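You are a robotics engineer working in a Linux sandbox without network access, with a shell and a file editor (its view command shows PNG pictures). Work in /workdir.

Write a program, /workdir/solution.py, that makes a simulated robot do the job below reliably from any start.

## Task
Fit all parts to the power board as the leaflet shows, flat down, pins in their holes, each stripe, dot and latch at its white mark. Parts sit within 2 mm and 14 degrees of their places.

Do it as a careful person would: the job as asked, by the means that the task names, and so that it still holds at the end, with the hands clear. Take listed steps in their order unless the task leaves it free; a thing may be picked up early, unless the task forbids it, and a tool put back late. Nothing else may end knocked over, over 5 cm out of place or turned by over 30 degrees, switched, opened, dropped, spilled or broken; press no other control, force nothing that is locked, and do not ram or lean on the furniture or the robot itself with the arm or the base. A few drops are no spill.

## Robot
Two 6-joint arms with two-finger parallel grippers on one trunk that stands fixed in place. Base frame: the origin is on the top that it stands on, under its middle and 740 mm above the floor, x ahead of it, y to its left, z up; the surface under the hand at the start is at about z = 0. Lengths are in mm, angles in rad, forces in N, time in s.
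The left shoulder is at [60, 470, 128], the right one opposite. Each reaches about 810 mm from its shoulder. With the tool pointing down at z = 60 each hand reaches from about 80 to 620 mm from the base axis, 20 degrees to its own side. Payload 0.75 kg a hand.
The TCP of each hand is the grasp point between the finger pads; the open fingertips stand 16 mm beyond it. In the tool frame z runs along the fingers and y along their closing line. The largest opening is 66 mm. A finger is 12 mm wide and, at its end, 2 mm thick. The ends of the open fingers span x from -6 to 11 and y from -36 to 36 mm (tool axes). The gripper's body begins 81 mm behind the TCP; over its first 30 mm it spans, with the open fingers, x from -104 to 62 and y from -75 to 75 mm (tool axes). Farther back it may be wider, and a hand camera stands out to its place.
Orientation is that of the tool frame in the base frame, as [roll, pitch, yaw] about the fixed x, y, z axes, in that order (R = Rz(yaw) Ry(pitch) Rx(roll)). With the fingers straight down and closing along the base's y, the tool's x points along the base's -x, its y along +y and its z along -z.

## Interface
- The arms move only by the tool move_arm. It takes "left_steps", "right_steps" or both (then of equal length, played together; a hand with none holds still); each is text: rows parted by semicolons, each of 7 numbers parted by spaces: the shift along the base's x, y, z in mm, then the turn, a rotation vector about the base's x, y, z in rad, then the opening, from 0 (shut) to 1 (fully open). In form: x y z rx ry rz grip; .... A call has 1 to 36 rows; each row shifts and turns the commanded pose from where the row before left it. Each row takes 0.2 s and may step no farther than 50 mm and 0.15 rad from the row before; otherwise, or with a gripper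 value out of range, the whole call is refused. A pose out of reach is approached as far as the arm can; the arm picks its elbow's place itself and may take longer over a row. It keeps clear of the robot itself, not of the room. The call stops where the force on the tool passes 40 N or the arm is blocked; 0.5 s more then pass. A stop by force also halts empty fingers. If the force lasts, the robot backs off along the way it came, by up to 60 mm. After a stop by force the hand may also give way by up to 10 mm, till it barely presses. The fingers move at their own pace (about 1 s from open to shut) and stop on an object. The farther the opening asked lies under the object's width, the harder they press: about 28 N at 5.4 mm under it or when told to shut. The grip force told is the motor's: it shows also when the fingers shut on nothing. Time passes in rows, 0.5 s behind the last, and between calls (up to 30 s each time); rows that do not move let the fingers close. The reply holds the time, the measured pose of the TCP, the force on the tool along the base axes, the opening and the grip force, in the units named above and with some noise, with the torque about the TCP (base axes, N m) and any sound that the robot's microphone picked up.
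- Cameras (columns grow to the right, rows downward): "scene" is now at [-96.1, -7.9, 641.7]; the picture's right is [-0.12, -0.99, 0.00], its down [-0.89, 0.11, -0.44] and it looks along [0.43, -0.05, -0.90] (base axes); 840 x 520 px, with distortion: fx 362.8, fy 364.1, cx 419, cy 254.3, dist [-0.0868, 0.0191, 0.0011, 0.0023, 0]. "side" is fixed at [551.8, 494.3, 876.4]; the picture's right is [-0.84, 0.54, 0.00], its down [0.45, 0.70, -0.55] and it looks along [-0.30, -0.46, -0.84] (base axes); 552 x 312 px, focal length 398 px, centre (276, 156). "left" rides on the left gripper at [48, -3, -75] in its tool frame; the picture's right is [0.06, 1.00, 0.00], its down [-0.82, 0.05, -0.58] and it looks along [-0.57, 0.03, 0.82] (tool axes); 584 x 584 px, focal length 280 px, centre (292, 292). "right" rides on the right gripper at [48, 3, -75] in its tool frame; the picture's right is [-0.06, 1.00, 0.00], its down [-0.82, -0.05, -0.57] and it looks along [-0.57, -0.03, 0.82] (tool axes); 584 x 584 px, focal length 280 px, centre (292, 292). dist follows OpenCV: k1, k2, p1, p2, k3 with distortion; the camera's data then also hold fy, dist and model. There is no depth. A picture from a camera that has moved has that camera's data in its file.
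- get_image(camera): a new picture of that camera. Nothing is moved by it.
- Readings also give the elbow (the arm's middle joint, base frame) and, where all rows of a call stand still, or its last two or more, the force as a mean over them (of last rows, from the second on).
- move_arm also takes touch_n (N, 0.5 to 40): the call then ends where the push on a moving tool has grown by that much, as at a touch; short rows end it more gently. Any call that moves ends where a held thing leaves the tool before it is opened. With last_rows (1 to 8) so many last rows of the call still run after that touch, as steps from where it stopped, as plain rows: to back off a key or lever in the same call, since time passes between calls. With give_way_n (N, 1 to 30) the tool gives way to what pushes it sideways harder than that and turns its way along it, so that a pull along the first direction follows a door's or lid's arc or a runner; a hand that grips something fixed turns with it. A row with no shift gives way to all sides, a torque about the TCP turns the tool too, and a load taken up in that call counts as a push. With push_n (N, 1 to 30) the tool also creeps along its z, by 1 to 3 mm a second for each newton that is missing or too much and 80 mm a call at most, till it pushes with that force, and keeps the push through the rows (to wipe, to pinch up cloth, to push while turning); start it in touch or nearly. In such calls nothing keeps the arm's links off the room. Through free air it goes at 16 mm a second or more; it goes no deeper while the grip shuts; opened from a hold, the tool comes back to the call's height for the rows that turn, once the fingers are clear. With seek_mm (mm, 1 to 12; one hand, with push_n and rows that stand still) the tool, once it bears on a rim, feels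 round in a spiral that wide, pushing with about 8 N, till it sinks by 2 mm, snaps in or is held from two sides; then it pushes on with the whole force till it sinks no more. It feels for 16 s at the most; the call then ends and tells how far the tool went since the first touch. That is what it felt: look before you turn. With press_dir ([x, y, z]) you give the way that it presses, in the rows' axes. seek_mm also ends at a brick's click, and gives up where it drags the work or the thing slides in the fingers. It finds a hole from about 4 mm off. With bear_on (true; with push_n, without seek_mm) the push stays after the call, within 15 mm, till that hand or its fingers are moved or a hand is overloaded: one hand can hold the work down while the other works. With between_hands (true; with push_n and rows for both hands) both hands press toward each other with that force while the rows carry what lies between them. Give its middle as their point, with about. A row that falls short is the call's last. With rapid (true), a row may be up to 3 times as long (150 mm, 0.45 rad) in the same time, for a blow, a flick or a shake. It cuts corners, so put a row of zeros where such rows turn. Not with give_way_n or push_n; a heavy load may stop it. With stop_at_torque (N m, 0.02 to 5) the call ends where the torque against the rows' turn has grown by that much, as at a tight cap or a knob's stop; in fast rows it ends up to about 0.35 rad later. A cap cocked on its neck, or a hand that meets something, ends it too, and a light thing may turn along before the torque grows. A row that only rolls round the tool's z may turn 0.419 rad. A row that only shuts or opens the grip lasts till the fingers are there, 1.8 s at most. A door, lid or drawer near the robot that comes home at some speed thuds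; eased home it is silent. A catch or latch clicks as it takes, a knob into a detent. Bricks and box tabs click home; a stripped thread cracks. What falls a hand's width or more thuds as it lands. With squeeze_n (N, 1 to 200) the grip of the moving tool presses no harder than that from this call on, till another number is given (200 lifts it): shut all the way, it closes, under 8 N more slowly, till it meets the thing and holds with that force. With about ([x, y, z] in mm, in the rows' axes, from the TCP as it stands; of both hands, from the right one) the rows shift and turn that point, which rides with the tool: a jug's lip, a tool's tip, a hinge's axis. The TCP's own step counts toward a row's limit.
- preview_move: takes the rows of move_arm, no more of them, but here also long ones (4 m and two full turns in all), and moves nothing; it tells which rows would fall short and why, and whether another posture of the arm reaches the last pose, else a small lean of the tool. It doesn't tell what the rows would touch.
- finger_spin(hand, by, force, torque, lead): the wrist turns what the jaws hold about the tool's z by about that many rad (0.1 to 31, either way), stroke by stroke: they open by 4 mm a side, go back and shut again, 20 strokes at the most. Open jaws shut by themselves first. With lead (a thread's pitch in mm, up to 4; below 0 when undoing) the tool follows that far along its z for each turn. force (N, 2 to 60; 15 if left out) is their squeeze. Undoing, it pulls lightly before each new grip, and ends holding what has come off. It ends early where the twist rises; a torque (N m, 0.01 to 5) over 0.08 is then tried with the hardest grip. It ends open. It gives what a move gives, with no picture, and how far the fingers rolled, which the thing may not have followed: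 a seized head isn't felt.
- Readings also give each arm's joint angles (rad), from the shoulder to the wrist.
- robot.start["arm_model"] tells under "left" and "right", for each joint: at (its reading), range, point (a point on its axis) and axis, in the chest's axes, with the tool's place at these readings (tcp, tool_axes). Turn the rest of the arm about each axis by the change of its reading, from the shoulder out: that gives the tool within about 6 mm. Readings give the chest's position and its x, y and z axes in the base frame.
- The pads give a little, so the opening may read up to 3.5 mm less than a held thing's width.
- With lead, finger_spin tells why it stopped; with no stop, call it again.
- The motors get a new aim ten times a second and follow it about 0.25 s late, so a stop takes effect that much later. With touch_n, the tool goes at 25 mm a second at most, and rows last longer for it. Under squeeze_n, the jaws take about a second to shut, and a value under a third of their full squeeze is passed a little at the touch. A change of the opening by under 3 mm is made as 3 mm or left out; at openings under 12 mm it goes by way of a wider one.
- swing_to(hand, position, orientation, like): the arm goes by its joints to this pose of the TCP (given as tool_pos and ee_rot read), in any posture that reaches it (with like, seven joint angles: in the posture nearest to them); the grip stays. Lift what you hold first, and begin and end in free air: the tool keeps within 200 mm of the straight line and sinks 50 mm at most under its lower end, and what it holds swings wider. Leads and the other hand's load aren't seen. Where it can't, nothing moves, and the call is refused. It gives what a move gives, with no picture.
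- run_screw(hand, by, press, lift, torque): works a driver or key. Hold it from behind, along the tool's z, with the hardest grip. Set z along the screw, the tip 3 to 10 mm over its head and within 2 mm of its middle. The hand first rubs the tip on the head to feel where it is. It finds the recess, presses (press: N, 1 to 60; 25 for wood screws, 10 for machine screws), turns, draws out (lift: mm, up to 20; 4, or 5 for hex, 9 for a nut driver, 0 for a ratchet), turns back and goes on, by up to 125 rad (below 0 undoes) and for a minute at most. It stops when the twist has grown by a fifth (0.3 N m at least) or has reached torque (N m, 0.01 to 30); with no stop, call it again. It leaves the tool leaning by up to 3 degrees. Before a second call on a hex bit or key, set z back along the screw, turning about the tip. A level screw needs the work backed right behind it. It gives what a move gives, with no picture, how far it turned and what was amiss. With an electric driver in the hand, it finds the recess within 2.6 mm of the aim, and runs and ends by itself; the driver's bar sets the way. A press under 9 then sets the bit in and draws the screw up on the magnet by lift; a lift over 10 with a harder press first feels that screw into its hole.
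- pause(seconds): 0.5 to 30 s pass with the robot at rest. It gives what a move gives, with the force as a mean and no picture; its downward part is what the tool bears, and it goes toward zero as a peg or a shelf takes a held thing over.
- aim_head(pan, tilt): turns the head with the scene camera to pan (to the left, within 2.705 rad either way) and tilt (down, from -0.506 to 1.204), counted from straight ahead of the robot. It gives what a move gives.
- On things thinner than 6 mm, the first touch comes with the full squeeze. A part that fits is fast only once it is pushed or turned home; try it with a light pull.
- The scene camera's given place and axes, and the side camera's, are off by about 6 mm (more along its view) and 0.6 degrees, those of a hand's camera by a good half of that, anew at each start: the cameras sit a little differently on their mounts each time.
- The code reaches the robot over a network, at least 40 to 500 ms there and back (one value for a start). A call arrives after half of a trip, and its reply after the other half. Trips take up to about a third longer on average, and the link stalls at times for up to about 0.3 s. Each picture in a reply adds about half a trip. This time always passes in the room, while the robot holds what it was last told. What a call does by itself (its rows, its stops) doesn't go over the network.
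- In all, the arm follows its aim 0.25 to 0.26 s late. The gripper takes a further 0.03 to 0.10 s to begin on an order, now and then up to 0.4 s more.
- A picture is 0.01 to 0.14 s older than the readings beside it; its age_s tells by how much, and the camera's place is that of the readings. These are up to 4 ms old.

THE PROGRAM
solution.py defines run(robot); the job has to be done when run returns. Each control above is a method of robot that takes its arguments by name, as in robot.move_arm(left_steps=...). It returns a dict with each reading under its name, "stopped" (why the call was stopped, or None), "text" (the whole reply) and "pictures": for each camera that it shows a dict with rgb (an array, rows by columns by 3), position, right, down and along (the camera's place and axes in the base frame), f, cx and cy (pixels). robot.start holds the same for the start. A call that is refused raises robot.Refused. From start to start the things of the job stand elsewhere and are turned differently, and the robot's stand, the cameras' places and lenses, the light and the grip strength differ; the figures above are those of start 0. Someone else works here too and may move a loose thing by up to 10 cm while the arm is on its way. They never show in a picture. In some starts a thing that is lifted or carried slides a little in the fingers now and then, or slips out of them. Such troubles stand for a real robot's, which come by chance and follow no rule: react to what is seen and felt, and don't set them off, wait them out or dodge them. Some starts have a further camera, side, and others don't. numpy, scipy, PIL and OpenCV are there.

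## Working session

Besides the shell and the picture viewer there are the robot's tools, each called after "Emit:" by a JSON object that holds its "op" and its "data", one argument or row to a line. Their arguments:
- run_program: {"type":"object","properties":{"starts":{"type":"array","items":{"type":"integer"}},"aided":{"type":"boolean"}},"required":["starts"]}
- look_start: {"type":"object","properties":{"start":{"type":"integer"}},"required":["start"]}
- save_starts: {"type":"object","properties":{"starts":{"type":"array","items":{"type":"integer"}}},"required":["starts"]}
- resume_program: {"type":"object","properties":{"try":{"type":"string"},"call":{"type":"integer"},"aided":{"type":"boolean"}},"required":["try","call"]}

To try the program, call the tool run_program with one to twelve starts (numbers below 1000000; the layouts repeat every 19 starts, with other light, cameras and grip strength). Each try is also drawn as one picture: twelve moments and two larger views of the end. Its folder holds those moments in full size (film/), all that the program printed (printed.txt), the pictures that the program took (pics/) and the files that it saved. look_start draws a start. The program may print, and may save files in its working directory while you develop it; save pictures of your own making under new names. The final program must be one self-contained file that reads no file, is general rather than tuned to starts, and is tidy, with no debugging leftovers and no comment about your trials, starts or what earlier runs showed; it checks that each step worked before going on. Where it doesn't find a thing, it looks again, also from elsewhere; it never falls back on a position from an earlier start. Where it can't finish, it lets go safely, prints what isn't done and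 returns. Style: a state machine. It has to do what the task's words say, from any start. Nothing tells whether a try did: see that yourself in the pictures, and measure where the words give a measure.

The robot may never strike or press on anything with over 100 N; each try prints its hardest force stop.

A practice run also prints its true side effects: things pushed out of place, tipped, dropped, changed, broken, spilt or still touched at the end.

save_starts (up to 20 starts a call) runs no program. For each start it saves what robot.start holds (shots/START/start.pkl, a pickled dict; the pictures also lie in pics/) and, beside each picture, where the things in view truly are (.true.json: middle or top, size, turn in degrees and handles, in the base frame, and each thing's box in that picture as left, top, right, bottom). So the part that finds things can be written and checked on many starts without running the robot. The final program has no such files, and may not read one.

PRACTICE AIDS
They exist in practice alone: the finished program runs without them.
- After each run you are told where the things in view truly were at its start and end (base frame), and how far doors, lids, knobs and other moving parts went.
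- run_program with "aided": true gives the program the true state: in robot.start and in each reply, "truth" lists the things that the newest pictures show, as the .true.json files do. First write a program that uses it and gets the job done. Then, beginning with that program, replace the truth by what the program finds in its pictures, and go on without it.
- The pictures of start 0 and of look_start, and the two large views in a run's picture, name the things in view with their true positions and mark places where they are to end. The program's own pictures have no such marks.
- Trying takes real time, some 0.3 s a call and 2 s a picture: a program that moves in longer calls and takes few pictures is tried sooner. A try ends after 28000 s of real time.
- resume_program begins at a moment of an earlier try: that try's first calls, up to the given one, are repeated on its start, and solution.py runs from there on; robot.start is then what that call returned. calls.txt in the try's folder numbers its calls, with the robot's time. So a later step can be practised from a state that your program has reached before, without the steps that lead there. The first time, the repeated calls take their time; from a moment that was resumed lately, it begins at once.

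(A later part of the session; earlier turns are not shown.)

```bash
cd /workdir; grep -n "def \|^class \|^[A-Z_]* =" src/20_board.py src/10_geometry.py; sed -n '/^class Place/,/^class Print/p' src/20_board.py | head -70; sed -n '/def learn/,/def search/p' src/20_board.py; sed -n '/def track/,$p' src/20_board.py
```

```text
src/20_board.py:5:BOARD_Z = 24.0
src/20_board.py:6:BOARD_HALF = np.array([120.0, 75.0])
src/20_board.py:10:class Place:
src/20_board.py:18:    def pose(self):
src/20_board.py:22:PLACES = [
src/20_board.py:43:def row_of(count, pitch, y=0.0):
src/20_board.py:47:PINS = {
src/20_board.py:61:FRAMES = {
src/20_board.py:66:RINGS = {'drum choke': 8.5, 'small capacitor': 8.5, 'bulk capacitor': 14.5}
src/20_board.py:67:TABS = {'mains connector': (-3, 6, 3, 9.5), 'output connector': (-3, 6, 3, 9.5),
src/20_board.py:69:DOTS = {'large transformer': (-8, -18.2), 'small transformer': (-5, -13.2)}
src/20_board.py:72:def corners_of(x0, y0, x1, y1):
src/20_board.py:76:class Print:
src/20_board.py:80:    def __init__(self):
src/20_board.py:85:        def fill(T, outline, value):
src/20_board.py:89:        def disc(centre, radius, start=0.0, end=2 * np.pi):
src/20_board.py:123:    def learn(self, views, board):
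src/20_board.py:134:    def whiteness(rgb):
src/20_board.py:139:    def search(self, view, guess, reach, angles, scales=(1.0,)):
src/20_board.py:154:    def marks(self, view, board, coarse, reach):
src/20_board.py:182:    def register(self, view, board, doubt):
src/20_board.py:196:            def misses(x):
src/20_board.py:205:    def track(self, view, board, near, reach):
src/10_geometry.py:8:def about(axis, angle):
src/10_geometry.py:21:def turn(vector):
src/10_geometry.py:25:def turn_vector(R):
src/10_geometry.py:29:def turn_onto(a, b):
src/10_geometry.py:34:def pose(R=np.eye(3), p=(0, 0, 0)):
src/10_geometry.py:40:def inv(T):
src/10_geometry.py:44:def carry(T, points):
src/10_geometry.py:49:def grid(*values):
src/10_geometry.py:54:def small(x):
src/10_geometry.py:59:def moved(T, shift=(0, 0, 0), spin=(0, 0, 0)):
src/10_geometry.py:64:def gap(A, B):
src/10_geometry.py:69:def norm(v):
src/10_geometry.py:73:def lengths(vectors):
src/10_geometry.py:77:def unit(v):
src/10_geometry.py:81:def wrap(angle):
src/10_geometry.py:85:def yaw_of(T):
src/10_geometry.py:91:SIDES = {'left': 1.0, 'right': -1.0}
src/10_geometry.py:93:JOINT_MIN = np.array([-0.5, -0.75, 0.36, -1.9, 0.2, -2.95])
src/10_geometry.py:94:JOINT_MAX = np.array([1.31, 1.16, 2.7, 1.9, 2.12, 2.95])
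src/10_geometry.py:96:DOWN = np.diag([-1.0, 1.0, -1.0])
src/10_geometry.py:99:def shoulder(side):
src/10_geometry.py:103:def links(side, q):
src/10_geometry.py:113:def forward(side, q):
src/10_geometry.py:117:def inverse(side, T):
src/10_geometry.py:130:def camera_mount(side):
src/10_geometry.py:137:class View:
src/10_geometry.py:140:    def __init__(self, picture):
src/10_geometry.py:153:    def project(self, points, camera=None):
src/10_geometry.py:158:    def rays(self, pixels):
src/10_geometry.py:162:    def ground(self, pixels, z):
src/10_geometry.py:167:    def holds(self, pixels, margin=2):
src/10_geometry.py:170:    def flatten(self, image, plane, half, step):
class Place:
    """A footprint: the part's kind, its middle on the board and its turn in degrees."""
    label: str
    kind: str
    at: tuple
    angle: float = 0.0

    @property
    def pose(self):
        return pose(rz(math.radians(self.angle)), (*self.at, 0))


PLACES = [
    Place('CN1', 'mains connector', (-100, -52)),
    Place('CN2', 'output connector', (103, 32), -90),
    Place('CN3', 'backlight connector', (103, -32), -90),
    Place('L2', 'drum choke', (26, -50)),
    Place('K1', 'relay', (-60, 6)),
    Place('L1', 'line choke', (-99, 40)),
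    Place('CX1', 'film capacitor', (-99, -8)),
    Place('CX2', 'film capacitor', (-60, 52)),
    Place('T1', 'large transformer', (26, -2)),
    Place('T2', 'small transformer', (-58, -46)),
    Place('C2', 'small capacitor', (69, 51)),
    Place('C3', 'small capacitor', (69, 17)),
    Place('C4', 'small capacitor', (69, -17), 180),
    Place('C5', 'small capacitor', (69, -51), 180),
    Place('C1', 'bulk capacitor', (-16, 40), 90),
    Place('D1', 'heat sink', (28, 52)),
    Place('Q1', 'heat sink', (-16, -16)),
]


def row_of(count, pitch, y=0.0):
    return [((k - (count - 1) / 2) * pitch, y) for k in range(count)]


PINS = {
    'mains connector': row_of(2, 8),
    'output connector': row_of(4, 6),
    'backlight connector': row_of(3, 6),
    'drum choke': row_of(2, 6),
    'relay': [(-3, 5), (7, 5), (-7, 0), (7, -5)],
    'line choke': row_of(2, 13, 5) + row_of(2, 13, -5),
    'film capacitor': row_of(2, 22.5),
    'large transformer': row_of(4, 5, 12) + row_of(2, 20, -12),
    'small transformer': row_of(3, 5, 7) + row_of(2, 10, -7),
    'small capacitor': row_of(2, 5),
    'bulk capacitor': row_of(2, 10),
    'heat sink': row_of(2, 26, 1) + row_of(3, 5.45, -6),
}
FRAMES = {
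    'mains connector': (18, 12), 'output connector': (28, 12), 'backlight connector': (22, 12),
    'relay': (21, 18), 'line choke': (24, 19), 'film capacitor': (28, 13),
    'large transformer': (34, 32), 'small transformer': (22, 22), 'heat sink': (36, 20),
}
RINGS = {'drum choke': 8.5, 'small capacitor': 8.5, 'bulk capacitor': 14.5}
TABS = {'mains connector': (-3, 6, 3, 9.5), 'output connector': (-3, 6, 3, 9.5),
        'backlight connector': (-3, 6, 3, 9.5), 'relay': (-13.5, -6, -10.5, 6)}
DOTS = {'large transformer': (-8, -18.2), 'small transformer': (-5, -13.2)}


def corners_of(x0, y0, x1, y1):
    return [(x0, y0), (x1, y0), (x1, y1), (x0, y1)]


class Print:
    def learn(self, views, board):
        """Adds the lettering, as these views show it, to the marks: it stays in sight as the board fills."""
        blue = mosaic(views, board, self.HALF, 0.5, lambda flat: flat[..., 2])
        brown, white = np.percentile(blue[40:-40, 40:-40], (50, 99))
        for key in self.letters:
            x, y = np.round((key[:2] + self.HALF) / 0.5).astype(int)
            window = np.s_[y - 7:y + 7, x - 13:x + 14]
            self.sheets[0.5][window] = 50 + 200 * (blue[window] - brown) / (white - brown)
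        self.keys, self.letters = np.vstack([self.keys, *self.letters]), []

    @staticmethod
    def whiteness(rgb):
        """0 on the board's brown, 1 on all that is white, grey or blue."""
        rgb = cv2.GaussianBlur(rgb.astype(np.float32), (0, 0), 0.6) + 6
        return np.clip((rgb[..., 2] / rgb[..., 0] - 0.4) / 0.4, 0, 1)

    def search(self, view, guess, reach, angles, scales=(1.0,)):
    def track(self, view, board, near, reach):
        """The board's pose, slid so that its print fits the view near this point, and how many marks fit."""
        points, pixels = self.marks(view, board, False, reach)
        if len(points) < 3:
            return board, 0
        points = carry(board, points)
        misses, levers = (view.ground(pixels, BOARD_Z) - points)[:, :2], np.cross(EZ, points - near)[:, :2]
        A = np.concatenate([np.broadcast_to(np.eye(2), (len(points), 2, 2)), levers[..., None]], 2)
        weights, x = 1 / (0.2 ** 2 + (0.004 * lengths(levers)) ** 2), np.r_[np.median(misses, axis=0), 0]
        for width in (1.5, 0.8, 0.5, 0.4):
            trust = weights / (1 + (lengths(A @ x - misses) / width) ** 2) ** 2
            x = np.linalg.solve(np.einsum('n,nki,nkj->ij', trust, A, A) + np.diag([1, 1, 1e4]),
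                                np.einsum('n,nki,nk->i', trust, A, misses))
        slide = pose(rz(x[2]), near + (*x[:2], 0)) @ pose(p=-near)
        return slide @ board, int((lengths(A @ x - misses) < 0.6).sum())
```

```bash
cd /workdir; cat dev/x5.py; sed -n '/^def shapes/,$p' src/30_parts.py
```

```text
import pickle
def run(robot):
    arm=Arm(robot,'left'); other=Arm(robot,'right'); other.swing(Arm.PARK); LOG=[]
    def rec(tag,step=np.zeros(6)):
        LOG.append((tag,np.array(step),{k:v for k,v in arm.reply.items() if k not in('pictures','truth')})); pickle.dump(LOG,open('log.pkl','wb'))
    def z(d,tag,n=1,**o):
        try: arm.play([np.r_[0,0,d/n,0,0,0]]*n,**o)
        except Setback as e: print(tag,e)
        rec(tag,np.r_[0,0,d,0,0,0])
    arm.grip=0
    for name,p in (('near',(290,250,130)),('far',(330,-20,100))):
        T=pose(DOWN,p); arm.swing(inverse(1,T)); rec(name+' swing'); LOG.append(('cmd',T,None))
        z(-20,name,4)
        for k in range(9): z(3.5,name)
        for k in range(9): z(-3.5,name)
        z(0,name)
    # contact on the board
    z(-40,'contact',20,touch_n=6)
    for k in range(5): z(-2,'contact')
    for k in range(12): z(3,'contact')
    z(-25,'contact2',12)
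    z(0,'push',4,push_n=4,press_dir=[0,0,-1])
    z(0,'push',4,push_n=4,press_dir=[0,0,-1])
    z(0,'push7',4,push_n=7,press_dir=[0,0,-1])
    z(0,'rest')
    for k in range(12): z(3,'up')
def shapes():
    choke = [box(-10.9, 10.9, -8.4, 8.4, 0, 3.4, 'black'), box(-10.9, 10.9, -1.9, 1.9, 19.4, 21.6, 'ferrite')]
    choke += [box(x - 0.55, x + 0.55, -8.2, 8.2, 3.4, 20, 'black') for x in (-8.5, 0, 8.5)]
    choke += [box(x - 0.9, x + 0.9, -1.9, 1.9, 3.4, 19.4, 'ferrite') for x in (-10, 10)]
    choke += [drum((0, 12), 7.35, x, x + 7.4, 'copper', axis=0, count=12) for x in (-7.95, 0.55)]
    sink = [box(-17, 17, -3.5, -0.2, 0, 32.3, 'aluminium'), box(-7.7, 7.7, -8.3, -3.5, 3.3, 24, 'black'),
            drum((0, 19), 2.8, -8.3, -9.6, 'metal', axis=1, count=10)]
    sink += [box(x - 0.8, x + 0.8, -0.2, 8.6, 0, 32.3, 'aluminium') for x in np.linspace(-16.2, 16.2, 7)]
    relay = [box(-9.3, 9.3, -7.8, 7.8, 0.2, 15.8, 'blue'), box(-9.1, -5.8, -6.3, 6.3, 15.8, 15.9, 'white')]
    kinds = [
        connector('mains connector', 16, 'cream'),
        connector('output connector', 26, 'green'),
        connector('backlight connector', 20, 'red'),
        Shape('drum choke', [drum((0, 0), 6.1, 0.3, 16, 'black')], ((-6.5, -6.5, 0), (6.5, 6.5, 16)),
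              is_round=True, two_way=True, poor=1.2),
        Shape('relay', relay, ((-9.5, -8, 0), (9.5, 8, 16))),
        Shape('line choke', choke, ((-11, -8.5, 0), (11, 8.5, 22)), two_way=True, sides=[EY, -EY]),
        Shape('film capacitor', [box(-12.9, 12.9, -5.4, 5.4, 0.2, 19.9, 'yellow')],
              ((-13, -5.5, 0), (13, 5.5, 20)), two_way=True, sides=[EY, -EY]),
        transformer('large transformer', (32, 30, 26), 'amber'),
        transformer('small transformer', (20, 20, 18), 'teal'),
        capacitor('small capacitor', 6.5, 22, 'leaf', 'gold'),
        capacitor('bulk capacitor', 12.5, 35.5, 'brown', 'grey'),
        Shape('heat sink', sink, ((-17, -3.5, 0), (17, 8.5, 32.3)), sides=[EY], poor=1.1),
    ]
    return {shape.kind: shape for shape in kinds}
```

```bash
cd /workdir; grep -h -E "in after" runs/015*/out.txt | awk '{print $4}' | sort -n | uniq -c | tr '\n' ' '; grep -h -E "SETB" runs/015*/out.txt | cut -d' ' -f3- | sort | uniq -c; sed -n '/def search/,/def register/p' src/20_board.py; sed -n 54,68p src/10_geometry.py; cat dev/build.py
```

```text
     10 0      19 1       3 2       1 3       2 4       1 11       4 carry no free way
      1 carry stopped in row 5 (right hand): the held thing left the tool; the commanded pose is now the measured one
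      2 carry stopped in row 6 (right hand): the held thing left the tool; the commanded pose is now the measured one
      2 carry stopped in row 7 (right hand): the held thing left the tool; the commanded pose is now the measured one
      2 check it does not sit right
      1 grasp it is not where it was
      1 grasp no free way
      1 grasp stopped in row 5 (right hand): the held thing left the tool; the commanded pose is now the measured one
      1 insert the print is not to be seen
      1 search the output connector is not to be seen
     14 stand the pins did not drop in
    def search(self, view, guess, reach, angles, scales=(1.0,)):
        """The best fit of the whole print near a guess: its score, pose and apparent scale."""
        step, best = 3.0, (-1.0, guess, 1.0)
        sheet, image = self.sheets[step], self.whiteness(view.rgb)
        for angle, scale in itertools.product(angles, scales):
            plane = guess @ pose(rz(angle))
            flat, valid = view.flatten(image, plane, (self.HALF + reach) * scale, step * scale / 2)
            flat[~valid] = 0.5
            scores = cv2.matchTemplate(cv2.pyrDown(flat), sheet, cv2.TM_CCOEFF_NORMED)
            _, score, _, at = cv2.minMaxLoc(scores)
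            if score > best[0]:
                shift = (np.array(at) * step - reach) * scale
                best = (score, plane @ pose(p=(*shift, 0)), scale)
        return best

    def marks(self, view, board, coarse, reach):
        """Points of the print and the pixels where they show, sought within reach of their guess."""
        step, radius, keys = (1.0, 17, self.middles) if coarse else (0.5, 9, self.keys)
        blue = view.rgb[..., 2].astype(np.float32)
        if coarse:
            blue = cv2.GaussianBlur(blue, (0, 0), 0.8)
        slack = math.ceil(reach / step)
        flat, valid = view.flatten(blue, board, self.HALF + slack * step, step)
        points, found = [], []
        for key in keys:
            x, y = np.round((key[:2] + self.HALF) / step).astype(int) - radius
            side = 2 * radius + 1
            window = np.s_[y:y + side + 2 * slack, x:x + side + 2 * slack]
            if not valid[y + slack:y + slack + side, x + slack:x + slack + side].all():
                continue
            scores = cv2.matchTemplate(flat[window], self.sheets[step][y:y + side, x:x + side],
                                       cv2.TM_CCOEFF_NORMED)
            _, score, _, (i, j) = cv2.minMaxLoc(scores)
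            if score < (0.5 if coarse else 0.75) or not (0 < i < 2 * slack and 0 < j < 2 * slack):
                continue
            peak = [0.5 * (a - c) / min(a - 2 * b + c, -1e-6)
                    for a, b, c in (scores[j, i - 1:i + 2], scores[j - 1:j + 2, i])]
            points.append(key)
            found.append(key + [*((np.array([i, j]) + peak - slack) * step), 0])
        if not points:
            return np.zeros((0, 3)), np.zeros((0, 2))
        return np.array(points), view.project(carry(board, found))

    def register(self, view, board, doubt):
def small(x):
    """The pose made of a shift and a rotation vector."""
    return pose(turn(x[3:6]), x[:3])


def moved(T, shift=(0, 0, 0), spin=(0, 0, 0)):
    """T shifted along, and turned in its place about, the base's axes."""
    return pose(turn(spin) @ T[..., :3, :3], T[..., :3, 3] + shift)


def gap(A, B):
    """The shift and the turn, in the base's axes, that lead from B to A."""
    return np.r_[A[:3, 3] - B[:3, 3], turn_vector(A[:3, :3] @ B[:3, :3].T)]


import glob,sys,re
def core(debug=True):
    s=''.join(open(f).read() for f in sorted(glob.glob('/workdir/src/[0-9]*.py')))
    if not debug: s=''.join(l for l in s.splitlines(True) if not l.rstrip().endswith('#D'))
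    return s
if __name__=='__main__':
    s=core()
    open('/workdir/dev/core.py','w').write(s)
    if len(sys.argv)>1:
        s=core(False) if sys.argv[1]=='final' else s+'\n\n'+open(sys.argv[1]).read()
        open('/workdir/solution.py','w').write(s)
    compile(s,'s','exec'); print(len(s.splitlines()),'lines')
```

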